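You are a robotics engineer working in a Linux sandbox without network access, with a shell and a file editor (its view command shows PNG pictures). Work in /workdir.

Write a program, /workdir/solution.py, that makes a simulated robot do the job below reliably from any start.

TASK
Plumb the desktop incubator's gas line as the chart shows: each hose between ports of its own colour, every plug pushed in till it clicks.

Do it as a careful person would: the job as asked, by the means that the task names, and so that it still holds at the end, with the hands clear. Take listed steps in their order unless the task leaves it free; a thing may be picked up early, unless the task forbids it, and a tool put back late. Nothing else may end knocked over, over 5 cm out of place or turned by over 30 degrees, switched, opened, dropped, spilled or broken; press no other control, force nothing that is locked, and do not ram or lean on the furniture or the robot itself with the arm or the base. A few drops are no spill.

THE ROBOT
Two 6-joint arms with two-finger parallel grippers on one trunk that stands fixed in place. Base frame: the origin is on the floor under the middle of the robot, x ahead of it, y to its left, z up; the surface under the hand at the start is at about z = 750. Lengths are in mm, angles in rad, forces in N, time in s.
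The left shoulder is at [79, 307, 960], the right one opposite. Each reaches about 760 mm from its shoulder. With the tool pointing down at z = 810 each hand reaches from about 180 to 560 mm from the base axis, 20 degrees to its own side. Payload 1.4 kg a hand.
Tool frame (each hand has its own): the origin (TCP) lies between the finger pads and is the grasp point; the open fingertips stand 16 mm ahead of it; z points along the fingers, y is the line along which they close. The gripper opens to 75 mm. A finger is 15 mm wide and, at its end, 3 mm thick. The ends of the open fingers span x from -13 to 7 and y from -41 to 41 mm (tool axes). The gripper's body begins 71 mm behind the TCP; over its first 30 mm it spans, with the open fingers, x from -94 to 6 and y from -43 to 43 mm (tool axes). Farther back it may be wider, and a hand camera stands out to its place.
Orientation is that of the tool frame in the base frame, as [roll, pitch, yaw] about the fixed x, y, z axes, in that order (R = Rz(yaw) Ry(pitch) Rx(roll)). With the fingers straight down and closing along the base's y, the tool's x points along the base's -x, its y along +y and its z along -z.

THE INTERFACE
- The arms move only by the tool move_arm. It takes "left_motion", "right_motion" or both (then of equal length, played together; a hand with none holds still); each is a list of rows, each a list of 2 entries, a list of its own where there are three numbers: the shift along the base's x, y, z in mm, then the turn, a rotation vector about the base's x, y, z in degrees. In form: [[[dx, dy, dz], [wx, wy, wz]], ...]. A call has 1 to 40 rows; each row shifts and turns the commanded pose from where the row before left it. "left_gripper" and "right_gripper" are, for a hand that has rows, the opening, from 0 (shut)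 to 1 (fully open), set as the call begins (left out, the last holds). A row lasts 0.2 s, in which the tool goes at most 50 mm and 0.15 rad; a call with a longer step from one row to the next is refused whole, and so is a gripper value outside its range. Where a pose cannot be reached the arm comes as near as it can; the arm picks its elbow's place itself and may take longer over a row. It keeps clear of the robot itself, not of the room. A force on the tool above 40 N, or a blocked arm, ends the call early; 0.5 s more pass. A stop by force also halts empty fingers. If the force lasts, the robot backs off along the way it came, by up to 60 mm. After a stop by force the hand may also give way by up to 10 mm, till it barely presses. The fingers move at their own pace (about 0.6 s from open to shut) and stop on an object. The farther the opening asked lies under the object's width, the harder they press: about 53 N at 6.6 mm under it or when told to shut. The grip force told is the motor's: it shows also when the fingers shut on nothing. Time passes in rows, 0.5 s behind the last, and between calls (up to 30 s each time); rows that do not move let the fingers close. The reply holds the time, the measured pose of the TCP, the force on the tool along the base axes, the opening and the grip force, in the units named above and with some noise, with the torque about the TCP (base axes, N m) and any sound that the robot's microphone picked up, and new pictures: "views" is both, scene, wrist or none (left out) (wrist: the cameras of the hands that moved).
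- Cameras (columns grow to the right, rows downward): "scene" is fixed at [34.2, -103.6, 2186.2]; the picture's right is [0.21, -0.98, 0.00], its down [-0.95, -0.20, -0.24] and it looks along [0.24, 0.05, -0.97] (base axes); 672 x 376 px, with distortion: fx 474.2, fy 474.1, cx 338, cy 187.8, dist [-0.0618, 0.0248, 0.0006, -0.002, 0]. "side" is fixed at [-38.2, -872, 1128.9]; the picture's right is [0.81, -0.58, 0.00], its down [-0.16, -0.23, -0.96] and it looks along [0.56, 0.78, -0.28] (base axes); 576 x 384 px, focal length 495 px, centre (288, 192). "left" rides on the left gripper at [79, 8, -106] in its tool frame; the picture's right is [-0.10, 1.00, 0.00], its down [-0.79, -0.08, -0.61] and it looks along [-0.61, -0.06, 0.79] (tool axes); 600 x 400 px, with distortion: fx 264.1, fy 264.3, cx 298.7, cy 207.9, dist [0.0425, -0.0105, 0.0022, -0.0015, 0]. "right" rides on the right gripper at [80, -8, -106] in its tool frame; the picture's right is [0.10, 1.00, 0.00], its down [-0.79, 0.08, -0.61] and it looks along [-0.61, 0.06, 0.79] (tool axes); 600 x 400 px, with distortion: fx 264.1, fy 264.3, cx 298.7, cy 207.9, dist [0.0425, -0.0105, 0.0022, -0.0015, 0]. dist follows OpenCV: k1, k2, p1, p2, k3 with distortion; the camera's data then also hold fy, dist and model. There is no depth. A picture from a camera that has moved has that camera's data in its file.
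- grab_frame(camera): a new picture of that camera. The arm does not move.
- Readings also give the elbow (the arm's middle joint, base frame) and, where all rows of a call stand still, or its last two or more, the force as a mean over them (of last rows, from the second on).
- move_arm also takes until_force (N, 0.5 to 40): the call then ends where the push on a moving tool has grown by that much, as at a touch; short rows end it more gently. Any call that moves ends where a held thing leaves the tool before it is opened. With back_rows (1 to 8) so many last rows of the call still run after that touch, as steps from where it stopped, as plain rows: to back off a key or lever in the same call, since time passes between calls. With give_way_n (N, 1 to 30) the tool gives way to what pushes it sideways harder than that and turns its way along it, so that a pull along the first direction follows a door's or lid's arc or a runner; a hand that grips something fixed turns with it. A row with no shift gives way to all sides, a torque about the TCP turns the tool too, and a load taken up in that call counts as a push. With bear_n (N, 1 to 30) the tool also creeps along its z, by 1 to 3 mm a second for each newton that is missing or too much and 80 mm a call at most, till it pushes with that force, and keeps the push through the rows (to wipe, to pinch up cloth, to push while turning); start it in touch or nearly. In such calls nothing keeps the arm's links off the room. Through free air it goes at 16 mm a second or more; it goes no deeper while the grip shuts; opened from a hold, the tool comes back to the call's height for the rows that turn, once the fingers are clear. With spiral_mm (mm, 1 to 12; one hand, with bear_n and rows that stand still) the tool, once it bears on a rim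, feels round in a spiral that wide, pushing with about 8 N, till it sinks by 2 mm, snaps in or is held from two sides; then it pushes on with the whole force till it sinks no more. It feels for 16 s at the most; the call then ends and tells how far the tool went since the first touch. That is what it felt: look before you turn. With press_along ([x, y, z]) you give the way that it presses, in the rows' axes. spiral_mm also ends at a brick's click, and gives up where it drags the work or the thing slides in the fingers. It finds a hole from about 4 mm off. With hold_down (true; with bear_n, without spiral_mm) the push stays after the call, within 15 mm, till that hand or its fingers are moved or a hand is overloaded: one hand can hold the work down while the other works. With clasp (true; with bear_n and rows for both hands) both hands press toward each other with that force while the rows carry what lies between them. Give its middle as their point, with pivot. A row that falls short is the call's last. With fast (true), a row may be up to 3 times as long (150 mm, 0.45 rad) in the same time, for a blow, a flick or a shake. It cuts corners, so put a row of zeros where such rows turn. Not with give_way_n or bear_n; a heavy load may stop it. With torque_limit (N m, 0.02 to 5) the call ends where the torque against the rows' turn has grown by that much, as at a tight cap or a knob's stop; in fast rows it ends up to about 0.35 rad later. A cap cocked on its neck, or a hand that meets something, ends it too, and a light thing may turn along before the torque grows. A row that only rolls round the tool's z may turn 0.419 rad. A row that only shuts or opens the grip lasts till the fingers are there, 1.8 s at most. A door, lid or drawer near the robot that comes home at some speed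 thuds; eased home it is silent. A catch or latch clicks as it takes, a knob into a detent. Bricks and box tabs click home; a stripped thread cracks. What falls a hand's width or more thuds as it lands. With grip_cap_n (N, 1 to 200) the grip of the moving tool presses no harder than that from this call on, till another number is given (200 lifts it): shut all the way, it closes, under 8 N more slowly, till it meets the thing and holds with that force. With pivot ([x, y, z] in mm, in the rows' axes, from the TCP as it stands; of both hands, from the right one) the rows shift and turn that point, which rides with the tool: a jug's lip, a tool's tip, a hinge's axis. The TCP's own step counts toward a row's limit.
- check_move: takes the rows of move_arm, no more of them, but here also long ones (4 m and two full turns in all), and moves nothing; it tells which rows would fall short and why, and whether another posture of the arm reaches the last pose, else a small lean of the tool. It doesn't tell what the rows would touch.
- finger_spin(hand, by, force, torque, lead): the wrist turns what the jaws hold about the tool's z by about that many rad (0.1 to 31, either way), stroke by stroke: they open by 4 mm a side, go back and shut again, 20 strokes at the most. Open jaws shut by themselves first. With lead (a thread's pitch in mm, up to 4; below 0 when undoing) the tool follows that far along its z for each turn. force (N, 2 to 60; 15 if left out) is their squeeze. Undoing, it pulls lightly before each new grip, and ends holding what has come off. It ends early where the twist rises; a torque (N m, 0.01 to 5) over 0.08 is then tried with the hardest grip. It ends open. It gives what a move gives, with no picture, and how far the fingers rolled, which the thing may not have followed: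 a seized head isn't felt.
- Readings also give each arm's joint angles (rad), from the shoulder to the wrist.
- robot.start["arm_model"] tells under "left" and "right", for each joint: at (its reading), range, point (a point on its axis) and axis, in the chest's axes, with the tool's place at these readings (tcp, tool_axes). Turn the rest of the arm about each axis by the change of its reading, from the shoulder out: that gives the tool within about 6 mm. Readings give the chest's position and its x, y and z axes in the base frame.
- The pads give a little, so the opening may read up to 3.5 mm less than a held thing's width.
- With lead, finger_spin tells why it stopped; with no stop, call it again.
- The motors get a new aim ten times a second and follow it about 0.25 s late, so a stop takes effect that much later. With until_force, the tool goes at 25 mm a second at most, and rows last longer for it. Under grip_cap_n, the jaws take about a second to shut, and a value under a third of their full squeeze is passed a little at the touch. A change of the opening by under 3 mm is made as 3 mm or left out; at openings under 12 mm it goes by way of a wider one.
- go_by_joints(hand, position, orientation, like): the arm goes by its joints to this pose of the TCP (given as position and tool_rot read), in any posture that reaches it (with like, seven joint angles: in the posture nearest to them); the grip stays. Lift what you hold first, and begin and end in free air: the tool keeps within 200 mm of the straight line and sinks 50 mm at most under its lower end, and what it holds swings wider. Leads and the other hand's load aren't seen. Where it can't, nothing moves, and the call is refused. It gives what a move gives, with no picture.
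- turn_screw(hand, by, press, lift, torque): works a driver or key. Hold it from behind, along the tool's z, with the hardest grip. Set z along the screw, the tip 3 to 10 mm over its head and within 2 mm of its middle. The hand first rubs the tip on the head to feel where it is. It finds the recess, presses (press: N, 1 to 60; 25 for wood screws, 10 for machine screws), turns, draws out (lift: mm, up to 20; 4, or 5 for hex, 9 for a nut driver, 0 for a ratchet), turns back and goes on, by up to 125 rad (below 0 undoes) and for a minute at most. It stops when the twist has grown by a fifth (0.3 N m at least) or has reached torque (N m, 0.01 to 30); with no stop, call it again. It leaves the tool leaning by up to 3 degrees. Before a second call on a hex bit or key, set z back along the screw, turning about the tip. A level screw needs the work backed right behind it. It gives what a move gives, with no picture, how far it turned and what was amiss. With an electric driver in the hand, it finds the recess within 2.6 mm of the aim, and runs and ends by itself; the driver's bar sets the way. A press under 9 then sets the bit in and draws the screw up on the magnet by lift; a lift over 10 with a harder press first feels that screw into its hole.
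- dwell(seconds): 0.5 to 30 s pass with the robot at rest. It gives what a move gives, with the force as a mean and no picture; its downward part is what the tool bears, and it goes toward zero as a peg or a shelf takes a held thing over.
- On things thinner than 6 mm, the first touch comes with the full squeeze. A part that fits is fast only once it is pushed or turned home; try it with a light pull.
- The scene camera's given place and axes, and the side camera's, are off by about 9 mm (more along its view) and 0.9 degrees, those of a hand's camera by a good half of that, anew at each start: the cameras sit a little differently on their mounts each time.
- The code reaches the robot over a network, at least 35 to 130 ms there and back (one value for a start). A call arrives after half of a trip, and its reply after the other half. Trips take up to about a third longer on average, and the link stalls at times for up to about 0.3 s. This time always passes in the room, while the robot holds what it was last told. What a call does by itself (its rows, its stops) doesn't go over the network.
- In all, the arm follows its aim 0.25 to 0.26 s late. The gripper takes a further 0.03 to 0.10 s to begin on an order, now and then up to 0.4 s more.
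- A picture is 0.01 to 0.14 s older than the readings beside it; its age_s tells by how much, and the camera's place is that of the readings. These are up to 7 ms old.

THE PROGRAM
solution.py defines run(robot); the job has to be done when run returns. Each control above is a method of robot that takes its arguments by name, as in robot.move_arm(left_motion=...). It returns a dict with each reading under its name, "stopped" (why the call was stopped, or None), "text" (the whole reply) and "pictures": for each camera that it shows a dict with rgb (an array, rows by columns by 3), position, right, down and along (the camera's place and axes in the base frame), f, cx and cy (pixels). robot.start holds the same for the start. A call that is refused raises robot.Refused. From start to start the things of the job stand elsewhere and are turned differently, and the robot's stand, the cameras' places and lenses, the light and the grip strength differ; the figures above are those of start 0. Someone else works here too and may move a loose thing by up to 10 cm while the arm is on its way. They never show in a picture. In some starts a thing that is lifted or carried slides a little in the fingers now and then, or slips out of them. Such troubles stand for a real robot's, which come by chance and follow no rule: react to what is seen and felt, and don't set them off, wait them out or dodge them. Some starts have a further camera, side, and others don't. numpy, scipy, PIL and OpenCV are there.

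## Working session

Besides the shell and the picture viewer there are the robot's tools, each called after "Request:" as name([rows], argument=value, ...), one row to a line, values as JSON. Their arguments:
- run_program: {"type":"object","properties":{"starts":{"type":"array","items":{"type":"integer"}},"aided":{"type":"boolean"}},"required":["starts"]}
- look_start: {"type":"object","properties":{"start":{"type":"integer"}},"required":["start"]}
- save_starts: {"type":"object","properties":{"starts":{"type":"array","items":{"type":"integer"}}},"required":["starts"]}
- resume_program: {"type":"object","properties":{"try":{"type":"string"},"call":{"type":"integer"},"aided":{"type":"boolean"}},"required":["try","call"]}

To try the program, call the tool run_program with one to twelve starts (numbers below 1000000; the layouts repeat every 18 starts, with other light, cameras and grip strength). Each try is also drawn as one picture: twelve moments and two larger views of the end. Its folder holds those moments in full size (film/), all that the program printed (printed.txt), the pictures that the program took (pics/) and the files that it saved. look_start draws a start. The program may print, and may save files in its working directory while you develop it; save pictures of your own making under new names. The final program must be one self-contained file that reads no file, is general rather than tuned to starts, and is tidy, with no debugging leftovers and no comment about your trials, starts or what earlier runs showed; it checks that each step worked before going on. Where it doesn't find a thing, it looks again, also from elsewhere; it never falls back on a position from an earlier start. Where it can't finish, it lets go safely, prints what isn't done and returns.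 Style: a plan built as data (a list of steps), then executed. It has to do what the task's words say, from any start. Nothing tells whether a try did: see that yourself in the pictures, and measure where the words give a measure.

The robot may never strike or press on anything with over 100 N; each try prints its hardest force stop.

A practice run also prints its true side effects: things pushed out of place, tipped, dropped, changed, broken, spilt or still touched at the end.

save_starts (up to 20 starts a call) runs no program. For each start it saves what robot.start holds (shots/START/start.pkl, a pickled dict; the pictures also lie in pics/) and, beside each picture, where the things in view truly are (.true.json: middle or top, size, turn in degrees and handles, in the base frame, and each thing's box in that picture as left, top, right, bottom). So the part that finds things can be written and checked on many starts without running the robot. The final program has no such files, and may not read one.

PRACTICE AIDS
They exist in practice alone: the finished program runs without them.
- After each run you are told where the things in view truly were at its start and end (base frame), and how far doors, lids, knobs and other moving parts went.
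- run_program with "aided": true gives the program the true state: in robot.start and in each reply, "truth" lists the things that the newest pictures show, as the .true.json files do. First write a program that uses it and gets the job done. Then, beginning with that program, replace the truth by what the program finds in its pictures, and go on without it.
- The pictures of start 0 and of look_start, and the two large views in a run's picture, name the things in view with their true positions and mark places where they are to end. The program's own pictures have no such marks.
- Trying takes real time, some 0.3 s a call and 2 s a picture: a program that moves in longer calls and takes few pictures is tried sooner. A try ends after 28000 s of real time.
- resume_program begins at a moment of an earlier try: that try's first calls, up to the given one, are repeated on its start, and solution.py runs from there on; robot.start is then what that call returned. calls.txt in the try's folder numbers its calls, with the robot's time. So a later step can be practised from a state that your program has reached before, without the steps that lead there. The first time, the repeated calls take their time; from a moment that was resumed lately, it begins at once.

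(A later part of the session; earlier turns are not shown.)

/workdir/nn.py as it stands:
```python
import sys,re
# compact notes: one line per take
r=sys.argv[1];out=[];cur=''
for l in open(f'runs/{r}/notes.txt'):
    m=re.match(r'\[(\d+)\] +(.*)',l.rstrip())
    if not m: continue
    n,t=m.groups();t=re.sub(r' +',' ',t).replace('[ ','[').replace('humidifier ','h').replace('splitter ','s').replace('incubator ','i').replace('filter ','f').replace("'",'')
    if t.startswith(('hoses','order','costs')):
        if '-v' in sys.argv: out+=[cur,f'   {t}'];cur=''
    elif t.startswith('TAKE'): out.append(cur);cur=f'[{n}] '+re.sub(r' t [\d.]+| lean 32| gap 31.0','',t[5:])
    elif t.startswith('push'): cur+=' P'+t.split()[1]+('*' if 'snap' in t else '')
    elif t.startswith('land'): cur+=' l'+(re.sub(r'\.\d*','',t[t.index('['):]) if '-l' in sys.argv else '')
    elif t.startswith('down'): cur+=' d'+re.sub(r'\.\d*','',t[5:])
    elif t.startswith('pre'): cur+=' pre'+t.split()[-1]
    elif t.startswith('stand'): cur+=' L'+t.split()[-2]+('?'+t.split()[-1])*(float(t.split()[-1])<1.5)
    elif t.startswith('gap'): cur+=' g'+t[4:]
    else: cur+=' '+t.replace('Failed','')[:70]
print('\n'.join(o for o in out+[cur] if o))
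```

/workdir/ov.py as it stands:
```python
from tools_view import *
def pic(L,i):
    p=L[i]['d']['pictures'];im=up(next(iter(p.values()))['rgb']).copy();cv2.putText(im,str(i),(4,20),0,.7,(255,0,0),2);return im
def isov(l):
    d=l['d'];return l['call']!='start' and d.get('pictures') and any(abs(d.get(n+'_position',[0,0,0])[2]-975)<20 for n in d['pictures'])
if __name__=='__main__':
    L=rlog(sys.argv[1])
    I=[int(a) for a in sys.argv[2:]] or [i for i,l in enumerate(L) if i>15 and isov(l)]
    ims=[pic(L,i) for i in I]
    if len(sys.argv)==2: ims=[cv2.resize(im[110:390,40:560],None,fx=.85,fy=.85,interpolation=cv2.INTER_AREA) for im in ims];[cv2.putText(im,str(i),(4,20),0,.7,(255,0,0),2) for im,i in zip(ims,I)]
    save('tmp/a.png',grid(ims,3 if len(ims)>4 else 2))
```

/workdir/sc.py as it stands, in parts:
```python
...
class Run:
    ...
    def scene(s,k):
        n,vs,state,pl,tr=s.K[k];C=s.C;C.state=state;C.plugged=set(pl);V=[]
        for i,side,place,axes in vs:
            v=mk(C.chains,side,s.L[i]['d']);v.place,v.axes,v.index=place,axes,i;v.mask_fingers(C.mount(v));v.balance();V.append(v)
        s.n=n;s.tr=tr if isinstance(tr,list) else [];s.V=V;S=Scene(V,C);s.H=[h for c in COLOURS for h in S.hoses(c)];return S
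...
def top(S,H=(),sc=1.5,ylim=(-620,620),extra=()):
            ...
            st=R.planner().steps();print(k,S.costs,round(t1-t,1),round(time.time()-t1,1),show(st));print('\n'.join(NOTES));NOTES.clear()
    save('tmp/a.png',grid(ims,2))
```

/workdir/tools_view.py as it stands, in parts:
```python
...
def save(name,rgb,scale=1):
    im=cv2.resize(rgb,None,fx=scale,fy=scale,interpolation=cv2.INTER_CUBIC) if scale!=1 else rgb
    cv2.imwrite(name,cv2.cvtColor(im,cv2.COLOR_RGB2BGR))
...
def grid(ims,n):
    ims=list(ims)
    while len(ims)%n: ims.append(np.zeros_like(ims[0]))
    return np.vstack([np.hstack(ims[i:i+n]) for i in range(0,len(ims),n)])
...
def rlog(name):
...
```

Request:
run_program(starts=[0,1,3,5,10,11,15,16])

```text
start 0: the program ran to its end; ended at 1241 s after 481 calls; force stops 0; side effects: none; picture: runs/020_start0/film.png
truly, at the start (base frame, mm): black gas hose middle [296.0, 367.0, 753.0]; black hose plug middle [410.0, 384.0, 758.0], turned -97.0 degrees; black hose plug middle [404.0, 325.0, 758.0], turned -97.0 degrees; black gas hose middle [252.0, 131.0, 753.0]; black hose plug middle [361.0, 94.0, 758.0], turned -124.0 degrees; black hose plug middle [328.0, 44.0, 758.0], turned -124.0 degrees; yellow gas hose middle [349.0, 232.0, 753.0]; yellow hose plug middle [465.0, 207.0, 758.0], turned -117.0 degrees; yellow hose plug middle [438.0, 153.0, 758.0], turned -117.0 degrees; blue gas hose middle [349.0, -29.0, 753.0]; blue hose plug middle [467.0, -14.0, 758.0], turned -97.0 degrees; blue hose plug middle [460.0, -74.0, 758.0], turned -97.0 degrees; green gas hose middle [255.0, -294.0, 753.0]; green hose plug middle [360.0, -246.0, 758.0], turned -80.0 degrees; green hose plug middle [370.0, -305.0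, 758.0], turned -80.0 degrees; blue gas hose middle [330.0, -429.0, 753.0]
truly, at the end (base frame, mm): black gas hose middle [376.0, 318.0, 771.0]; black hose plug middle [486.0, 355.0, 790.0], turned -90.0 degrees; black hose plug middle [486.0, 278.0, 790.0], turned -90.0 degrees; black gas hose middle [302.0, 187.0, 754.0]; black hose plug middle [444.0, 208.0, 758.0], turned -94.0 degrees; black hose plug middle [333.0, 55.0, 758.0], turned -144.0 degrees; yellow gas hose middle [377.0, 32.0, 774.0]; yellow hose plug middle [486.0, 113.0, 790.0], turned -89.0 degrees; yellow hose plug middle [486.0, -50.0, 790.0], turned -90.0 degrees; blue gas hose middle [380.0, -28.0, 771.0]; blue hose plug middle [486.0, 67.0, 790.0], turned -90.0 degrees; blue hose plug middle [486.0, -123.0, 790.0], turned -91.0 degrees; green gas hose middle [393.0, -103.0, 779.0]; green hose plug middle [486.0, 20.0, 790.0], turned -90.0 degrees; green hose plug middle [486.0, -229.0, 790.0], turned -90.0 degrees; blue gas hose middle [386.0, -276.0, 770.0]
open: ['filter OUT', 'splitter IN']
real 1670 cpu 182 MB 215

start 1: the program ran to its end; ended at 1259 s after 487 calls; force stops 2, the hardest at 40 N; side effects: none; picture: runs/020_start1/film.png
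truly, at the start (base frame, mm): black gas hose middle [356.0, 394.0, 753.0]; black hose plug middle [470.0, 375.0, 758.0], turned -115.0 degrees; black hose plug middle [445.0, 320.0, 758.0], turned -115.0 degrees; black gas hose middle [298.0, 77.0, 756.0]; black hose plug middle [375.0, 157.0, 758.0], turned -61.0 degrees; black hose plug middle [406.0, 120.0, 759.0], turned -52.0 degrees; yellow gas hose middle [332.0, 223.0, 753.0]; yellow hose plug middle [444.0, 262.0, 758.0], turned -85.0 degrees; yellow hose plug middle [449.0, 202.0, 758.0], turned -85.0 degrees; blue gas hose middle [312.0, 45.0, 755.0]; blue hose plug middle [432.0, 39.0, 758.0], turned -110.0 degrees; blue hose plug middle [404.0, -39.0, 758.0], turned -120.0 degrees; green gas hose middle [332.0, -58.0, 753.0]; green hose plug middle [446.0, -80.0, 758.0], turned -116.0 degrees; green hose plug middle [420.0, -134.0, 758.0], turned -116.0 degrees; blue gas hose middle [361.0, -438.0, 753.0]
truly, at the end (base frame, mm): black gas hose middle [426.0, 368.0, 770.0]; black hose plug middle [536.0, 405.0, 790.0], turned -91.0 degrees; black hose plug middle [535.0, 328.0, 789.0], turned -90.0 degrees; black gas hose middle [411.0, 232.0, 769.0]; black hose plug middle [502.0, 262.0, 759.0], turned -84.0 degrees; black hose plug middle [536.0, 210.0, 790.0], turned -90.0 degrees; yellow gas hose middle [428.0, 81.0, 771.0]; yellow hose plug middle [536.0, 163.0, 790.0], turned -89.0 degrees; yellow hose plug middle [536.0, 0.0, 790.0], turned -90.0 degrees; blue gas hose middle [430.0, 21.0, 770.0]; blue hose plug middle [535.0, 116.0, 789.0], turned -88.0 degrees; blue hose plug middle [536.0, -73.0, 790.0], turned -91.0 degrees; green gas hose middle [445.0, -54.0, 771.0]; green hose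 plug middle [536.0, 70.0, 790.0], turned -89.0 degrees; green hose plug middle [536.0, -178.0, 790.0], turned -92.0 degrees; blue gas hose middle [435.0, -222.0, 774.0]
open: ['filter OUT']
real 1803 cpu 165 MB 215

start 3: the program ran to its end; ended at 1309 s after 502 calls; force stops 0; side effects: none; picture: runs/020_start3/film.png
truly, at the start (base frame, mm): black gas hose middle [311.0, 493.0, 753.0]; black hose plug middle [421.0, 457.0, 758.0], turned -123.0 degrees; black hose plug middle [388.0, 407.0, 758.0], turned -123.0 degrees; black gas hose middle [378.0, 204.0, 753.0]; black hose plug middle [497.0, 225.0, 758.0], turned -116.0 degrees; black hose plug middle [471.0, 171.0, 758.0], turned -116.0 degrees; yellow gas hose middle [310.0, 250.0, 753.0]; yellow hose plug middle [412.0, 311.0, 758.0], turned -73.0 degrees; yellow hose plug middle [429.0, 254.0, 758.0], turned -74.0 degrees; blue gas hose middle [342.0, 51.0, 753.0]; blue hose plug middle [445.0, 109.0, 758.0], turned -75.0 degrees; blue hose plug middle [460.0, 51.0, 758.0], turned -75.0 degrees; green gas hose middle [257.0, -201.0, 752.0]; green hose plug middle [355.0, -140.0, 758.0], turned -73.0 degrees; green hose plug middle [373.0, -198.0, 759.0], turned -74.0 degrees; blue gas hose middle [396.0, -284.0, 753.0]
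truly, at the end (base frame, mm): black gas hose middle [426.0, 416.0, 770.0]; black hose plug middle [536.0, 455.0, 790.0], turned -90.0 degrees; black hose plug middle [535.0, 378.0, 789.0], turned -90.0 degrees; black gas hose middle [438.0, 253.0, 771.0]; black hose plug middle [536.0, 322.0, 790.0], turned -90.0 degrees; black hose plug middle [536.0, 260.0, 790.0], turned -90.0 degrees; yellow gas hose middle [428.0, 131.0, 771.0]; yellow hose plug middle [536.0, 213.0, 790.0], turned -90.0 degrees; yellow hose plug middle [536.0, 50.0, 790.0], turned -91.0 degrees; blue gas hose middle [430.0, 74.0, 771.0]; blue hose plug middle [536.0, 167.0, 790.0], turned -89.0 degrees; blue hose plug middle [536.0, -23.0, 790.0], turned -91.0 degrees; green gas hose middle [432.0, -264.0, 774.0]; green hose plug middle [535.0, -352.0, 790.0], turned 89.0 degrees; green hose plug middle [535.0, -177.0, 789.0], turned 90.0 degrees; blue gas hose middle [434.0, -171.0, 782.0]
open: []
real 1958 cpu 160 MB 215

start 5: the program ran to its end; ended at 1197 s after 479 calls; force stops 0; side effects: none; picture: runs/020_start5/film.png
truly, at the start (base frame, mm): black gas hose middle [282.0, 414.0, 753.0]; black hose plug middle [397.0, 409.0, 758.0], turned -108.0 degrees; black hose plug middle [379.0, 351.0, 758.0], turned -108.0 degrees; black gas hose middle [359.0, 91.0, 753.0]; black hose plug middle [440.0, 173.0, 758.0], turned -60.0 degrees; black hose plug middle [470.0, 121.0, 758.0], turned -60.0 degrees; yellow gas hose middle [341.0, 305.0, 753.0]; yellow hose plug middle [459.0, 292.0, 758.0], turned -111.0 degrees; yellow hose plug middle [438.0, 236.0, 758.0], turned -111.0 degrees; blue gas hose middle [364.0, -64.0, 756.0]; blue hose plug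 middle [416.0, 37.0, 758.0], turned -46.0 degrees; blue hose plug middle [466.0, 5.0, 758.0], turned -43.0 degrees; green gas hose middle [377.0, -95.0, 755.0]; green hose plug middle [493.0, -78.0, 759.0], turned -94.0 degrees; green hose plug middle [483.0, -109.0, 758.0], turned -80.0 degrees; blue gas hose middle [407.0, -404.0, 753.0]
truly, at the end (base frame, mm): black gas hose middle [426.0, 365.0, 770.0]; black hose plug middle [535.0, 405.0, 789.0], turned -90.0 degrees; black hose plug middle [536.0, 328.0, 790.0], turned -90.0 degrees; black gas hose middle [426.0, 241.0, 771.0]; black hose plug middle [536.0, 272.0, 790.0], turned -90.0 degrees; black hose plug middle [536.0, 210.0, 790.0], turned -89.0 degrees; yellow gas hose middle [427.0, 81.0, 771.0]; yellow hose plug middle [536.0, 163.0, 790.0], turned -89.0 degrees; yellow hose plug middle [536.0, 0.0, 789.0], turned -90.0 degrees; blue gas hose middle [430.0, 23.0, 771.0]; blue hose plug middle [536.0, 117.0, 790.0], turned -89.0 degrees; blue hose plug middle [536.0, -73.0, 790.0], turned -91.0 degrees; green gas hose middle [445.0, -53.0, 770.0]; green hose plug middle [536.0, 70.0, 790.0], turned -89.0 degrees; green hose plug middle [535.0, -178.0, 790.0], turned -92.0 degrees; blue gas hose middle [436.0, -221.0, 773.0]
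open: []
real 1686 cpu 147 MB 216

start 10: the program ran to its end; ended at 987 s after 388 calls; force stops 0; side effects: none; picture: runs/020_start10/film.png
truly, at the start (base frame, mm): black gas hose middle [331.0, 390.0, 753.0]; black hose plug middle [437.0, 437.0, 758.0], turned -81.0 degrees; black hose plug middle [446.0, 377.0, 758.0], turned -82.0 degrees; black gas hose middle [325.0, 105.0, 755.0]; black hose plug middle [428.0, 131.0, 758.0], turned 115.0 degrees; black hose plug middle [435.0, 101.0, 760.0], turned 78.0 degrees; yellow gas hose middle [366.0, 234.0, 753.0]; yellow hose plug middle [469.0, 297.0, 758.0], turned -71.0 degrees; yellow hose plug middle [482.0, 239.0, 758.0], turned -71.0 degrees; blue gas hose middle [377.0, -38.0, 753.0]; blue hose plug middle [490.0, -1.0, 758.0], turned -87.0 degrees; blue hose plug middle [493.0, -60.0, 758.0], turned -88.0 degrees; green gas hose middle [290.0, -121.0, 754.0]; green hose plug middle [398.0, -128.0, 758.0], turned -108.0 degrees; green hose plug middle [400.0, -154.0, 759.0], turned -98.0 degrees; blue gas hose middle [360.0, -475.0, 753.0]
truly, at the end (base frame, mm): black gas hose middle [424.0, 370.0, 778.0]; black hose plug middle [535.0, 405.0, 789.0], turned -90.0 degrees; black hose plug middle [536.0, 328.0, 790.0], turned -90.0 degrees; black gas hose middle [452.0, 290.0, 779.0]; black hose plug middle [536.0, 210.0, 790.0], turned 89.0 degrees; black hose plug middle [535.0, 272.0, 789.0], turned 87.0 degrees; yellow gas hose middle [427.0, 79.0, 773.0]; yellow hose plug middle [536.0, 163.0, 790.0], turned -90.0 degrees; yellow hose plug middle [535.0, 0.0, 791.0], turned -90.0 degrees; blue gas hose middle [430.0, 22.0, 770.0]; blue hose plug middle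 [535.0, 116.0, 789.0], turned -88.0 degrees; blue hose plug middle [536.0, -73.0, 790.0], turned -91.0 degrees; green gas hose middle [445.0, -53.0, 774.0]; green hose plug middle [535.0, 69.0, 790.0], turned -87.0 degrees; green hose plug middle [536.0, -179.0, 790.0], turned -90.0 degrees; blue gas hose middle [435.0, -221.0, 769.0]
open: []
real 1456 cpu 121 MB 215

start 11: the program ran to its end; ended at 1135 s after 451 calls; force stops 1, the hardest at 40 N; side effects: none; picture: runs/020_start11/film.png
truly, at the start (base frame, mm): black gas hose middle [348.0, 319.0, 753.0]; black hose plug middle [442.0, 387.0, 758.0], turned -69.0 degrees; black hose plug middle [463.0, 331.0, 758.0], turned -69.0 degrees; black gas hose middle [258.0, 86.0, 757.0]; black hose plug middle [366.0, 61.0, 758.0], turned 86.0 degrees; black hose plug middle [350.0, 35.0, 760.0], turned 51.0 degrees; yellow gas hose middle [292.0, 151.0, 753.0]; yellow hose plug middle [383.0, 224.0, 758.0], turned -66.0 degrees; yellow hose plug middle [410.0, 173.0, 758.0], turned -67.0 degrees; blue gas hose middle [260.0, -18.0, 753.0]; blue hose plug middle [378.0, -6.0, 758.0], turned -99.0 degrees; blue hose plug middle [369.0, -66.0, 758.0], turned -99.0 degrees; green gas hose middle [279.0, -143.0, 753.0]; green hose plug middle [394.0, -131.0, 758.0], turned -99.0 degrees; green hose plug middle [385.0, -190.0, 758.0], turned -99.0 degrees; blue gas hose middle [341.0, -501.0, 753.0]
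truly, at the end (base frame, mm): black gas hose middle [376.0, 316.0, 770.0]; black hose plug middle [486.0, 355.0, 790.0], turned -90.0 degrees; black hose plug middle [485.0, 278.0, 789.0], turned -90.0 degrees; black gas hose middle [232.0, 58.0, 755.0]; black hose plug middle [338.0, 81.0, 758.0], turned 113.0 degrees; black hose plug middle [334.0, 28.0, 759.0], turned 61.0 degrees; yellow gas hose middle [377.0, 25.0, 777.0]; yellow hose plug middle [486.0, 113.0, 790.0], turned -89.0 degrees; yellow hose plug middle [485.0, -50.0, 791.0], turned -89.0 degrees; blue gas hose middle [380.0, -28.0, 770.0]; blue hose plug middle [486.0, 67.0, 790.0], turned -89.0 degrees; blue hose plug middle [485.0, -123.0, 789.0], turned -90.0 degrees; green gas hose middle [393.0, -106.0, 774.0]; green hose plug middle [485.0, 19.0, 789.0], turned -88.0 degrees; green hose plug middle [486.0, -229.0, 790.0], turned -91.0 degrees; blue gas hose middle [384.0, -277.0, 774.0]
open: ['filter OUT', 'splitter IN']
real 1681 cpu 169 MB 215

start 15: the program ran to its end; ended at 1258 s after 483 calls; force stops 2, the hardest at 40 N; side effects: none; picture: runs/020_start15/film.png
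truly, at the start (base frame, mm): black gas hose middle [296.0, 273.0, 756.0]; black hose plug middle [372.0, 359.0, 758.0], turned -56.0 degrees; black hose plug middle [398.0, 321.0, 758.0], turned -49.0 degrees; black gas hose middle [378.0, 88.0, 753.0]; black hose plug middle [493.0, 79.0, 758.0], turned -109.0 degrees; black hose plug middle [474.0, 23.0, 758.0], turned -109.0 degrees; yellow gas hose middle [285.0, 227.0, 754.0]; yellow hose plug middle [397.0, 185.0, 759.0], turned -123.0 degrees; yellow hose plug middle [379.0, 172.0, 758.0], turned -104.0 degrees; blue gas hose middle [297.0, -67.0, 753.0]; blue hose plug middle [401.0, -10.0, 758.0], turned -76.0 degrees; blue hose plug middle [416.0, -68.0, 758.0], turned -76.0 degrees; green gas hose middle [307.0, -223.0, 754.0]; green hose plug middle [427.0, -236.0, 758.0], turned -109.0 degrees; green hose plug middle [387.0, -305.0, 759.0], turned -117.0 degrees; blue gas hose middle [379.0, -486.0, 753.0]
truly, at the end (base frame, mm): black gas hose middle [457.0, 258.0, 777.0]; black hose plug middle [536.0, 355.0, 790.0], turned -89.0 degrees; black hose plug middle [536.0, 278.0, 790.0], turned -89.0 degrees; black gas hose middle [425.0, 190.0, 772.0]; black hose plug middle [535.0, 222.0, 789.0], turned -90.0 degrees; black hose plug middle [536.0, 160.0, 790.0], turned -90.0 degrees; yellow gas hose middle [457.0, 83.0, 774.0]; yellow hose plug middle [535.0, 114.0, 789.0], turned -92.0 degrees; yellow hose plug middle [535.0, -49.0, 790.0], turned -93.0 degrees; blue gas hose middle [431.0, -27.0, 769.0]; blue hose plug middle [535.0, 67.0, 790.0], turned -89.0 degrees; blue hose plug middle [536.0, -123.0, 790.0], turned -91.0 degrees; green gas hose middle [443.0, -103.0, 778.0]; green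 hose plug middle [536.0, 20.0, 790.0], turned -89.0 degrees; green hose plug middle [535.0, -228.0, 790.0], turned -93.0 degrees; blue gas hose middle [397.0, -236.0, 774.0]
open: ['incubator A']
real 1991 cpu 163 MB 215

start 16: the program ran to its end; ended at 1246 s after 492 calls; force stops 0; side effects: none; picture: runs/020_start16/film.png
truly, at the start (base frame, mm): black gas hose middle [248.0, 421.0, 753.0]; black hose plug middle [360.0, 449.0, 758.0], turned -90.0 degrees; black hose plug middle [360.0, 389.0, 758.0], turned -91.0 degrees; black gas hose middle [255.0, 189.0, 753.0]; black hose plug middle [370.0, 186.0, 758.0], turned -105.0 degrees; black hose plug middle [354.0, 128.0, 758.0], turned -107.0 degrees; yellow gas hose middle [266.0, 335.0, 753.0]; yellow hose plug middle [385.0, 324.0, 758.0], turned -110.0 degrees; yellow hose plug middle [364.0, 268.0, 758.0], turned -110.0 degrees; blue gas hose middle [327.0, 128.0, 755.0]; blue hose plug middle [444.0, 117.0, 758.0], turned -108.0 degrees; blue hose plug middle [427.0, 67.0, 758.0], turned -108.0 degrees; green gas hose middle [294.0, -97.0, 755.0]; green hose plug middle [401.0, -42.0, 758.0], turned -74.0 degrees; green hose plug middle [399.0, -83.0, 758.0], turned -64.0 degrees; blue gas hose middle [296.0, -306.0, 753.0]
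truly, at the end (base frame, mm): black gas hose middle [383.0, 416.0, 771.0]; black hose plug middle [486.0, 378.0, 790.0], turned -90.0 degrees; black hose plug middle [485.0, 455.0, 789.0], turned -89.0 degrees; black gas hose middle [375.0, 290.0, 769.0]; black hose plug middle [485.0, 322.0, 789.0], turned -90.0 degrees; black hose plug middle [485.0, 260.0, 789.0], turned -89.0 degrees; yellow gas hose middle [269.0, 173.0, 755.0]; yellow hose plug middle [381.0, 177.0, 759.0], turned 107.0 degrees; yellow hose plug middle [351.0, 137.0, 766.0], turned 28.0 degrees; blue gas hose middle [381.0, 75.0, 768.0]; blue hose plug middle [486.0, 167.0, 790.0], turned -89.0 degrees; blue hose plug middle [485.0, -22.0, 789.0], turned -93.0 degrees; green gas hose middle [393.0, -5.0, 774.0]; green hose plug middle [485.0, 119.0, 790.0], turned -88.0 degrees; green hose plug middle [486.0, -129.0, 790.0], turned -91.0 degrees; blue gas hose middle [385.0, -172.0, 770.0]
open: ['splitter TEST', 'gas check IN']
real 1810 cpu 168 MB 215
```

```bash
cd /workdir && sed -i 's/^print(.\\n.*$/import textwrap\nO=[o for o in out+[cur] if o]\nif "-s" in sys.argv: O=[re.sub(r" d\\[[^]]*\\]| g1[45]\\.\\d| l(?= )| pre(0.9\\d*|1.0)| L3[0-3]|\\.\\d(?=[] ])|\\.(?=[] ])","",o).replace("left","L").replace("right","R").replace("SEAT ",">").replace("  "," ") for o in O]\nprint("\\n".join(O))/' nn.py; for s in 0 1 11; do echo "== $s"; python3 nn.py 020_start$s -s; done
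```

```text
== 0
 survey 14 [510 0 357]
[23] black L [413 385] -7 pre0.69 >gas OUT P26 P31*
[45] black L [468 292] -7 pre0.75 >fIN P26*
[63] blue R [465 -74 ] -7 >hA IN P26 P31*
[81] blue L [469 -17] 15 >sA P26*
[98] yellow L [443 155] -26 >gas check IN P26*
[118] yellow L [450 173] 41 >sTEST L35 P26*
[136] green R [366 -246] 9 link 3 gap 20 SHORT row 7 (row 7: the arm would meet the robots body; short by 16 SHORT row 3 (row 3: the arm would meet the robots body; short by 4 m SHORT row 1 (row 1: the arm would meet the robots body; short by 36 SHORT row 1 (row 1: the arm would meet the robots body; short by 41 FAILED ("something is in the fingers way") SHORT row 6 (row 6: the arm would meet the robots body; short by 12 
[152] green R [366 -247] 9 link 4 gap 20 SHORT row 6 (row 6: the arm would meet the robots body; short by 28 SHORT row 1 (row 1: the arm would meet the robots body; short by 41 SHORT row 1 (row 1: the arm would meet the robots body; short by 38 SHORT row 5 (row 5: the arm would meet the robots body; short by 33 FAILED ("something is in the fingers way")
[169] green R [366 -247] 11 link 3 lean 0 gap 20 g3 LAY [447 16] 17
[186] blue R [453 -441] -22 >hA OUT P26 P31*
[208] blue R [395 -380] -61 >iA P26*
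[227] green R [443 -301] -34 >iB P26 P31*
[248] green L [456 11] 26 >sB L37 P26*
[266] green R [353 -131] 107 link 5 gap 20 g0 FAILED (the fingers do not hold what they should)
[280] green R [353 -131] 107 link 6 lean 0 gap 20 g0 FAILED (the fingers do not hold what they should)
[295] green R [485 -231] 34 link 3 gap 20 g3 LAY [425 -279] 34
[312] green R [371 -186] -69 >hB IN P26 P31*
[334] green R [429 -275] 24 >hB OUT L36 P26 P31*
[356] black L [366 85] -36 link 3 gap 20 g3 LAY [421 223] 0 SHORT row 3 (row 3: the arm would meet the robots body; short by 5 m FAILED (the hose holds the hand back)
[373] black L [203 383] 90 link 3 lean 0 gap 20 SHORT row 1 (row 1: the arm would meet the robots body; short by 27 SHORT row 1 (row 1: the arm would meet the robots body; short by 33 SHORT row 1 (row 1: the arm would meet the robots body; short by 33 FAILED ("something is in the fingers way")
[390] black L [204 382] 89 link 4 lean 0 gap 20 SHORT row 1 (row 1: the arm would meet the robots body; short by 26 FAILED ("something is in the fingers way")
[405] black L [204 382] 89 link 5 lean 0 gap 20 SHORT row 4 (row 4: the arm would meet the robots body; short by 13 SHORT row 1 (row 1: the arm would meet the robots body; short by 7 m SHORT row 1 (row 1: the arm would meet the robots body; short by 14 FAILED ("something is in the fingers way")
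[422] black L [362 90] -34 link 4 gap 20 SHORT row 1 (row 1: the arm would meet the robots body; short by 28 SHORT row 1 (row 1: the arm would meet the robots body; short by 23 FAILED ("something is in the fingers way")
[439] black L [204 382] 89 link 6 lean 0 gap 20 SHORT row 4 (row 4: the arm would meet the robots body; short by 10 SHORT row 1 (row 1: the arm would meet the robots body; short by 4 m SHORT row 1 (row 1: the arm would meet the robots body; short by 9 m FAILED ("something is in the fingers way")
[456] black L [203 383] 90 link 7 lean 0 gap 20 SHORT row 1 (row 1: the arm would meet the robots body; short by 14 FAILED ("something is in the fingers way")
[471] black L [363 90] -36 link 3 lean 0 gap 20 g3 LAY [446 214] 0
== 1
 survey 14 [542 -0 403]
[23] black L [435 320] -26 pre0.64 >fIN P26*
[43] black L [506 390] 1 pre0.58 >gas OUT P26*
[62] green R [451 -226 ] -17 STOP stopped in row 2 (R hand): the force on the tool passed its >hB OUT P26*
[82] green R [477 -317] -22 >iB P26*
[102] green R [406 -136] -26 >hB IN P26*
[120] green R [461 -73] 32 >sB P26 P31*
[141] blue L [418 35] -22 link 3 gap 20 g3 LAY [456 116] 17
[157] blue L [457 114] 11 >sA -100 P26 P31*
[176] blue L [388 -36] -46 link 3 gap 20 g3 LAY [454 -67] -34
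[193] blue R [454 -72] -43 >hA IN L34 P26*
[210] yellow L [437 200 ] 0 >gas check IN -50 P26*
[229] yellow L [418 196] 56 >sTEST P26 P31*
[251] blue R [436 -376] 21 link 4 gap 20 g2 LAY [421 -183] 34
[267] blue R [425 -186] 37 >hA OUT P26 P31*
[289] blue R [400 -401 ] -54 >iA P26*
[307] black L [385 76] 56 link 6 gap 20 g2 LAY [455 214] 0 SHORT row 3 (row 3: the arm would meet the robots body; short by 7 m FAILED (the hose holds the hand back) STOP stopped in row 3 (L hand): the force on the tool passed its li SHORT row 1 (row 1: the arm would meet the robots body; short by 3 m
[325] black L [336 58] 34 pre0 g3 FAILED (the fingers do not hold what they should)
[341] black L [340 47] 37 gap 26 pre0.55 g3 FAILED (the fingers do not hold what they should)
[356] black L [342 44] 34 pre0.61 g3 FAILED (the fingers do not hold what they should)
[371] black L [340 41] 35 link 3 gap 20 SHORT row 18 (row 18: the arm would meet the robots body; short by 9 SHORT row 1 (row 1: the arm would meet the robots body; short by 32 SHORT row 1 (row 1: the arm would meet the robots body; short by 21 SHORT row 1 (row 1: the arm would meet the robots body; short by 36 FAILED ("something is in the fingers way")
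[388] black L [343 43] 35 link 3 lean 0 gap 20 g2 LAY [456 265 ] 0
[405] black L [382 70] 63 link 5 gap 20 SHORT row 17 (row 17: the arm would meet the robots body; short by 9 SHORT row 1 (row 1: the arm would meet the robots body; short by 40 SHORT row 1 (row 1: the arm would meet the robots body; short by 25 SHORT row 1 (row 1: the arm would meet the robots body; short by 37 FAILED ("something is in the fingers way")
[422] black L [382 71] 66 link 4 gap 20 SHORT row 17 (row 17: the arm would meet the robots body; short by 7 SHORT row 1 (row 1: the arm would meet the robots body; short by 35 SHORT row 1 (row 1: the arm would meet the robots body; short by 26 SHORT row 1 (row 1: the arm would meet the robots body; short by 37 FAILED ("something is in the fingers way")
[439] black L [382 70] 64 link 4 lean 0 gap 20 g3 LAY [455 208] 0
[456] black L [446 192 ] 27 pre0.86 >sIN L34 P26*
[477] black L [451 159] -94 link 6 gap 20 g3 LAY [481 254] 17
== 11
 survey 14 [505 0 356]
[23] black L [463 331] 22 pre0.83 >fIN P26 P31*
[45] black L [436 390 ] 26 pre0.79 >gas OUT P26*
[64] green R [386 -190] -8 >hB IN +100 P26 P31*
[85] green R [443 -125] 23 >sB P26*
[105] blue R [429 -428 ] 27 >hA OUT P26*
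[123] blue R [416 -386] -53 >iA P26 P31*
[144] green R [424 -306 ] 9 >iB P26 P31 P36 P26*
[171] green R [481 -199] 44 link 4 gap 20 g3 LAY [418 -281] 34
[188] green R [486 -194] 52 link 6 gap 20 g3 LAY [417 -280] 0 SHORT row 15 (row 15: the arm would meet the robots body; short by 14 FAILED (the hose holds the hand back) SHORT row 1 (row 1: the arm would meet the robots body; short by 27 SHORT row 5 (row 5: the arm would meet the robots body; short by 9 m
[206] green R [491 -220] 51 link 4 gap 20 g2 LAY [442 -281] 17
[223] green R [418 -223] 74 link 4 gap 20 g3 LAY [417 -281] 17
[241] green R [399 -283] 64 >hB OUT L36 P26*
[259] blue L [378 -7] -11 >sA -100 P26*
[277] blue R [424 -99] -41 >hA IN P26*
[294] yellow L [381 223] 23 >sTEST P26*
[312] yellow L [458 157] 42 link 6 gap 20 g3 LAY [442 -67] 0 SHORT row 17 (row 17: the arm would meet the robots body; short by 13 FAILED (the hose holds the hand back) SHORT row 1 (row 1: the arm would meet the robots body; short by 26 
[331] yellow L [437 77] 8 link 3 gap 20 g3 LAY [442 -66] -34
[348] yellow R [439 -57] -9 >gas check IN L42?1.13 P26 P31*
[368] black L [199 340 ] 90 link 3 lean 0 gap 20 SHORT row 4 (row 4: the arm would meet the robots body; short by 13 SHORT row 4 (row 4: the arm would meet the robots body; short by 19 SHORT row 1 (row 1: the arm would meet the robots body; short by 3 m FAILED ("something is in the fingers way")
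[384] black L [195 339] 89 link 4 lean 0 gap 20 STOP stopped in row 19 (L hand): the arm was blocked (arm near the SHORT row 2 (row 2: the arm would meet the robots body; short by 19 FAILED ("something is in the fingers way")
[400] black L [195 342] 92 link 5 lean 0 gap 20 STOP stopped in row 19 (L hand): the arm was blocked (arm near the SHORT row 2 (row 2: the arm would meet the robots body; short by 13 SHORT row 4 (row 4: the arm would meet the robots body; short by 16 SHORT row 1 (row 1: the arm would meet the robots body; short by 9 m FAILED ("something is in the fingers way")
```

```bash
cd /workdir && sed -i 's/^import textwrap$/import textwrap/; s/^print("\\n".join(O))/O=[re.sub(r"( SHORT row \\d+ \\(row \\d+: the arm would meet the robots body; short by \\d+ ?m?)+"," BODY",o).replace("FAILED ","X").replace("something is in the fingers way","in way").replace("the fingers do not hold what they should","hold").replace("the hose holds the hand back","held back") for o in O]\nprint("\\n".join(O))/' nn.py; for s in 15 16 3 5 10; do echo "== $s"; python3 nn.py 020_start$s -s | tail -n +2; done
```

```text
== 15
[23] black L [365 356] 33 pre0.87 >gas OUT L29 P26*
[41] black L [465 246] -22 pre0.67 >fIN P26*
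[60] black L [481 78] -21 pre0.63 STOP stopped in row 3 (L hand): the force on the tool passed its li >fOUT P26 P31*
[81] black L [455 39] -48 pre0.66 >sIN P26 P31*
[102] blue L [389 -14 ] 15 >sA P26 P31*
[122] blue R [422 -75] -53 >hA IN P26 P31*
[142] yellow L [401 180] -71 >sTEST -50 P26*
[160] yellow L [361 46] -78 >gas check IN P26*
[181] green R [483 -363] -23 >iB P26*
[198] green R [511 -310] -2 >hB OUT P26*
[216] green R [415 -239] -11 >sB P26*
[237] blue R [470 -448] 6 link 3 gap 20 g3 LAY [452 -170] -17
[254] blue R [448 -163] 17 STOP stopped in row 2 (R hand): the force on the tool passed its >hA OUT +50 L35 P26 P31*
[275] blue R [400 -407] -49 link 7 gap 20 g2 LAY [476 -367] 0
[292] blue R [468 -292] -30 link 4 gap 20 g3 LAY [476 -348] -17
[309] blue R [435 -250] -60 link 3 gap 20 g1 X(hold)
[324] blue R [438 -230] -44 link 4 gap 20 g1 X(hold)
[339] blue R [438 -229] -44 link 3 lean 0 gap 20 g5 LAY [476 -348] -34
[356] green R [453 -151] -41 gap 26 >hB IN P26*
[374] blue R [468 -320] -68 lean 0 pre0.64 X("in way")
[388] blue R [469 -319 ] -68 link 5 gap 20 g2 LAY [476 -363 ] -17
[405] blue R [412 -331] -92 link 4 gap 20 g1 LAY [476 -363 ] -17
[422] blue R [471 -346 ] -67 pre0.59 >iA L41?0.81 X(something lies over the held plug)
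[439] blue R [470 -305] -39 link 6 gap 20 g1 LAY [451 -376] -17
[456] blue R [401 -334] -97 link 5 gap 20 g1 LAY [451 -362] -34
[473] blue R [431 -363] -82 pre0.59 >iA L36?0.81 X(something lies over the held plug)
== 16
[23] blue L [432 54] -21 >hA IN P26*
[41] blue L [452 113] 10 >sA L34 P26*
[60] black L [381 176] -14 pre0.78 >fOUT +100 P26*
[80] black L [407 201] -41 >sIN P26 P31*
[103] green L [401 -56] 12 >sB P26*
[121] green R [438 -107] -46 gap 26 >hB IN P26 P31*
[141] blue R [399 -336] -27 >hA OUT P26 P31*
[161] blue R [361 -292] -71 >iA P26 P31*
[182] green R [418 -169] -48 gap 26 >iB +100 P26*
[200] green R [448 -90] 75 link 4 gap 20 g2 LAY [437 -198] 17
[217] green R [429 -192] 28 >hB OUT P26 P31*
[239] yellow L [378 263] -21 link 5 gap 20 BODYSHORT row 1 (row 1: the arm would meet the robots body; short by 37 BODYSHORT row 5 (row 5: the arm would meet the robots body; short by 34 X("in way")
[255] black L [207 257 ] -87 STOP stopped in row 18 (L hand): the arm was blocked (arm near the BODYpre0.51 BODYSHORT row 1 (row 1: the arm would meet the robots body; short by 33 X("in way")
[273] yellow L [379 261] -19 link 6 gap 20 BODYSHORT row 1 (row 1: the arm would meet the robots body; short by 32 BODYSHORT row 1 (row 1: the arm would meet the robots body; short by 5 m X("in way") BODY
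[290] yellow L [378 261] -21 link 5 lean 0 gap 20 g3 LAY [446 16] -34
[307] black L [376 377] -8 pre0.84 >gas OUT P26 P31*
[330] black L [493 475] -11 link 3 gap 20 g3 LAY [465 484] 17
[347] black L [483 491] 8 pre0.81 >fIN P26*
[366] yellow L [470 75] 9 link 6 gap 20 g3 LAY [446 16] -17
[383] yellow L [429 104] 46 link 5 gap 20 g3 LAY [446 16] -34 BODYX(held back)
[401] yellow R [416 111] 48 link 5 lean 0 gap 20 g3 LAY [446 29] 34
[417] yellow R [386 71] 97 link 8 gap 20 g3 LAY [446 29] 34
[434] yellow L [384 73] 99 link 9 gap 20 BODYSHORT row 1 (row 1: the arm would meet the robots body; short by 35 BODYSHORT row 1 (row 1: the arm would meet the robots body; short by 38 X("in way")
[450] yellow R [383 72] 99 link 8 lean 0 gap 20 g3 LAY [446 29] 0
[466] yellow L [420 97] 53 link 8 gap 20 BODYSHORT row 1 (row 1: the arm would meet the robots body; short by 22 BODYX("in way")
[482] yellow L [420 97 ] 53 link 8 lean 0 gap 20 g3 LAY [397 183] 0
== 3
[22] black L [400 402] -36 >fIN P26 P31*
[44] black L [486 477] 34 pre0.89 >gas OUT L29 P26*
[64] black L [504 218 ] -26 pre0.64 >fOUT P26*
[84] black L [491 171] -53 pre0 >sIN P26 P31*
[106] blue L [451 100] 13 >sA P26 P31*
[128] blue L [478 40] -34 >hA IN P26*
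[148] green R [493 -169] -33 LAY [472 80] 0
[164] green L [481 76] 3 >sB L34 P26*
[182] green R [491 -131] -89 lean 0 LAY [440 -83] -34
[198] green L [447 -86] -84 LAY [405 -70] 0
[214] green R [429 -94] -69 lean 16 LAY [469 -112] -17
[230] green R [476 -113] -64 >hB IN P26*
[249] green R [412 -43] -16 link 3 gap 20 g3 LAY [464 -391] 0 BODYX(held back)
[268] green R [380 -141] -22 >iB P26*
[287] green R [412 -55] 82 link 4 gap 20 g3 LAY [467 -188] 17
[304] green R [444 -173] 59 >hB OUT P26*
[325] blue R [508 -272] -3 >hA OUT P26 P31*
[347] blue R [479 -257] -30 >iA L40 P26 P31*
[366] yellow L [436 250] 18 link 5 gap 20 BODYSHORT row 1 (row 1: the arm would meet the robots body; short by 26 X("in way")
[382] yellow L [439 251] 16 link 6 gap 20 BODYSHORT row 1 (row 1: the arm would meet the robots body; short by 42 BODYSHORT row 1 (row 1: the arm would meet the robots body; short by 37 X("in way")
[399] yellow L [439 252 ] 17 link 5 lean 0 gap 20 g3 LAY [496 25] -34
[416] yellow L [511 53] -15 pre0.71 >gas check IN -50 P26 P31*
[437] yellow L [403 259] 67 link 5 lean 0 gap 20 g3 LAY [500 201] 17
[455] yellow L [503 207] 34 link 3 gap 20 g3 LAY [500 201] 17
[472] yellow L [503 207] 34 link 4 gap 20 g3 LAY [500 201] 17
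[489] yellow L [500 201] 33 >sTEST P26 P31*
== 5
[23] green R [441 -262] 1 >hB OUT P26 P31*
[45] green R [463 -337] -30 >iB P26*
[64] black L [434 161] 29 >fOUT P26 P31*
[85] black L [468 121] -37 pre0.73 >sIN P26*
[104] green R [481 -89] -8 gap 26 >sB L34 P26 P31*
[124] green R [477 -120] -34 >hB IN P26*
[142] blue L [413 33] 47 gap 26 >sA -50 P26 P31*
[163] blue R [461 -61] -39 >hA IN L37 P26 P31*
[181] yellow L [432 226 ] -23 gap 26 >gas check IN -50 P26*
[201] yellow L [451 220] 63 link 4 gap 20 g3 LAY [395 132] 34
[218] yellow L [388 145] 66 >sTEST P26*
[236] black L [375 344 ] -21 pre0.86 >fIN -50 P26 P31*
[258] black L [440 432] 48 pre0.89 >gas OUT P26*
[277] blue R [500 -398] -7 link 8 gap 20 g2 LAY [421 -203] -34 BODY X(held back) BODYSHORT row 1 (row 1: the arm would meet the robots body; short by 18 STUCK 3 BODYSHORT row 1 (row 1: the arm would meet the robots body; short by 19 STUCK 3 BODYSHORT row 1 (row 1: the arm would meet the robots body; short by 22 STUCK 2 BODYSHORT row 1 (row 1: the arm would meet the robots body; short by 20 
[305] blue R [462 -400] -8 link 7 gap 20 BODYg2 LAY [421 -206] 17 BODYX(held back) BODYSHORT row 1 (row 1: the arm would meet the robots body; short by 20 STUCK 3 BODYSHORT row 1 (row 1: the arm would meet the robots body; short by 19 STUCK 3 BODYSHORT row 1 (row 1: the arm would meet the robots body; short by 18 STUCK 3 BODYSHORT row 1 (row 1: the arm would meet the robots body; short by 19 
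[336] blue R [434 -393] -8 link 7 gap 20 BODYSHORT row 1 (row 1: the arm would meet the robots body; short by 30 BODYX("in way") BODYSHORT row 1 (row 1: the arm would meet the robots body; short by 33 anchor refused it found no way there; nothing moved
[354] blue R [434 -392] -6 link 6 lean 0 gap 20 g3 LAY [421 -212] 17
[371] blue R [426 -276] -8 link 5 gap 20 BODYSHORT row 1 (row 1: the arm would meet the robots body; short by 29 X("in way")
[388] blue R [427 -280] -7 link 6 gap 20 BODYSHORT row 1 (row 1: the arm would meet the robots body; short by 37 BODYSHORT row 1 (row 1: the arm would meet the robots body; short by 34 X("in way") BODY
[405] blue R [427 -280] -8 link 5 lean 0 gap 20 g3 LAY [421 -212] 17
[422] blue R [422 -227] 9 >hA OUT +100 P26*
[441] blue R [335 -330] -79 link 3 gap 20 g3 LAY [473 -323] -34
[459] blue R [464 -320 ] -43 >iA L37 P26*
== 10
[23] black L [427 438] 9 pre0.86 >gas OUT P26 P31 P36 P26 P31*
[52] black L [511 346] -2 pre0.81 >fIN P26 P31*
[75] green R [460 -226] -36 >hB OUT P26*
[93] green R [488 -322] -24 >iB P26 P31*
[115] black L [429 103] -14 link 5 gap 20 BODYSHORT row 1 (row 1: the arm would meet the robots body; short by 27 X("in way")
[131] black L [429 129] 38 pre0 >sIN P26*
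[150] black L [200 235] -169 link 3 flip lean 0 gap 20 g0 X(hold)
[165] black L [442 132] -75 pre0 >fOUT P26*
[185] blue L [483 -1] 4 >sA P26 P31*
[204] blue R [482 -47 ] -36 >hA IN P26 P31*
[222] green R [388 -160] 48 >sB P26*
[243] green R [450 -210] 7 link 4 gap 20 g3 LAY [485 -141] -34
[261] green R [483 -111] -8 >hB IN P26*
[280] blue R [452 -418 ] 16 link 3 gap 20 g3 LAY [430 -182] 17
[297] blue R [432 -184 ] 24 >hA OUT +50 P26*
[316] blue R [409 -317] -67 >iA P26*
[334] yellow L [475 239] 19 link 3 gap 20 g3 LAY [485 -2] 17
[350] yellow R [483 -4 ] 15 >gas check IN L38 P26 P31*
[369] yellow L [399 150] 63 >sTEST P26*
```

```bash
cd /workdir && python3 - <<'E'
from sc import *
ims=[]
for r,ks in (('020_start0',(18,19)),('020_start11',(18,)),('020_start1',(16,)),('020_start15',(11,13,19,22)),('020_start16',(11,12,17,20))):
    R=Run(r)
    for k in ks:
        S=R.scene(k);im=top(S,R.H,sc=1.0);cv2.putText(im,f'{r[9:]}/{k}:{R.n} {S.costs["black"]}',(4,195),0,.5,(255,0,0),1);im[-1]=0;ims.append(im)
save('tmp/a.png',grid(ims,3))
E
```

```text
(no output)
```

View /workdir/tmp/a.png

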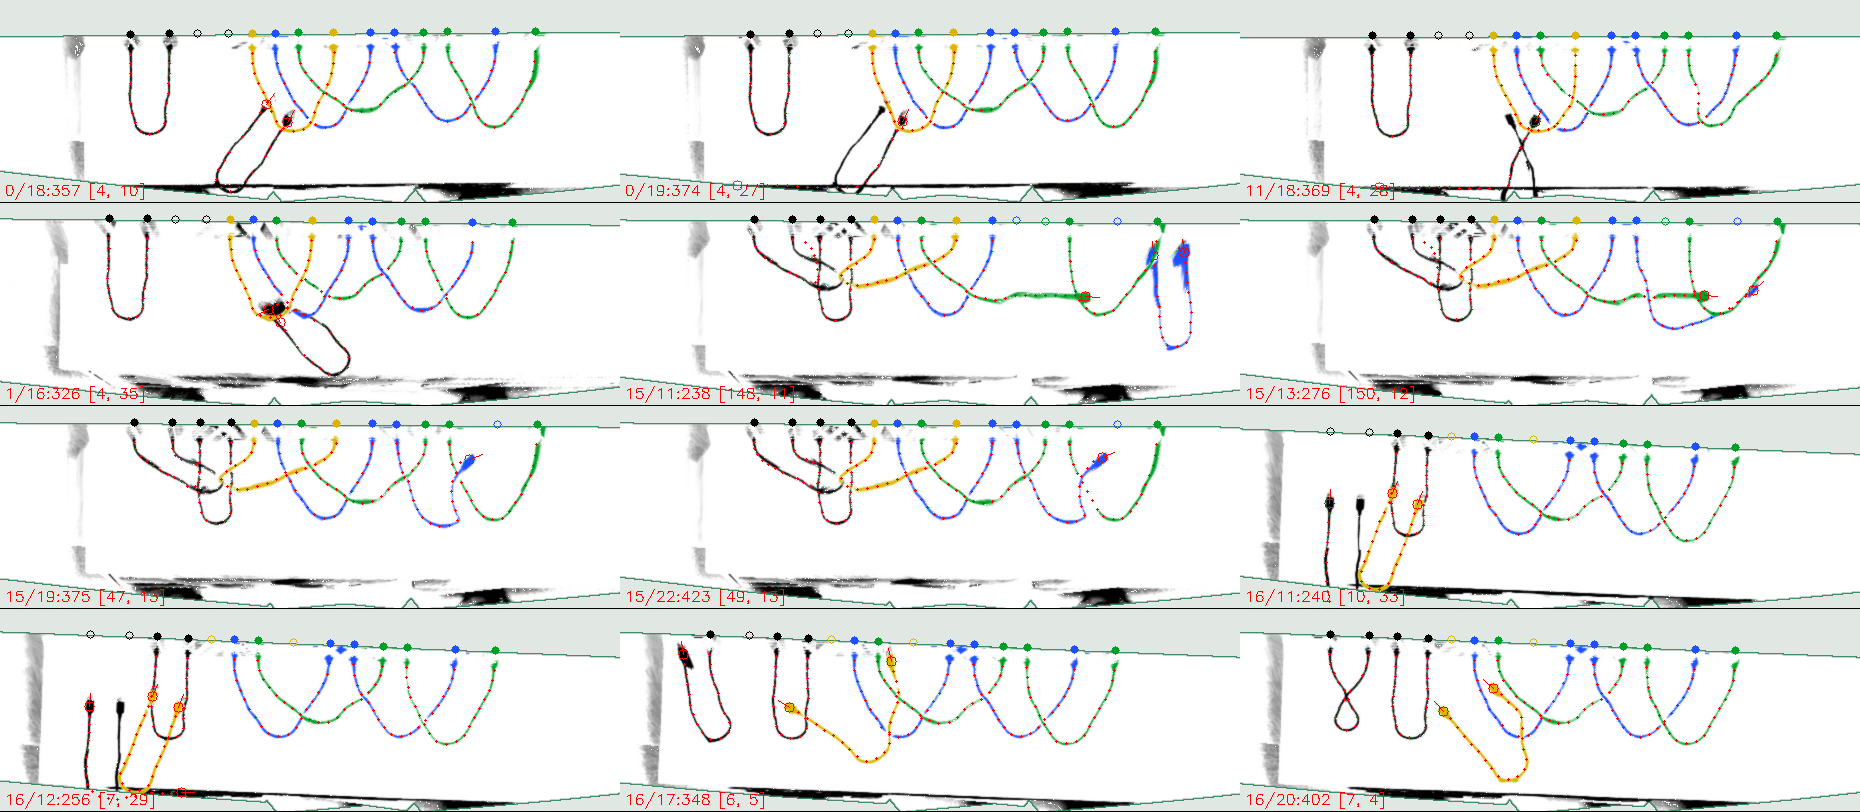

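```bash
cd /workdir && grep -E "stand|pre " runs/020_start15/notes.txt | tail -7; grep stand runs/020_start11/notes.txt | tail -1; python3 - <<'E'
from ov import *
ims=[]
for r,I in (('020_start15',(375,423,426,474,477)),('020_start11',(352,))):
    L=rlog(r)
    for i in I:
        while not L[i]['d'].get('pictures'): i+=1
        ims.append(pic(L,i)[100:400,100:500])
save('tmp/a.png',grid(ims,3),1.4)
E
```

```text
[358]   pre [-1.4  0.9  0. ] -2 0.99
[361]   stand 3 14.4 [ 2.  -0.5 -0.7] lean 33 1.79
[376]   pre [-0.7 -3.7  0. ] 19 0.64
[424]   pre [ 0.1 -3.9  0. ] 6 0.59
[427]   stand 4 14.9 [-0.1  1.5 -1.3] lean 41 0.81
[475]   pre [ 1.4 -1.4  0. ] 0 0.59
[478]   stand 4 14.9 [ 2.  -0.5 -0.4] lean 36 0.81
[352]   stand 7 14.6 [-6.2  0.5  0.1] lean 42 1.13
```

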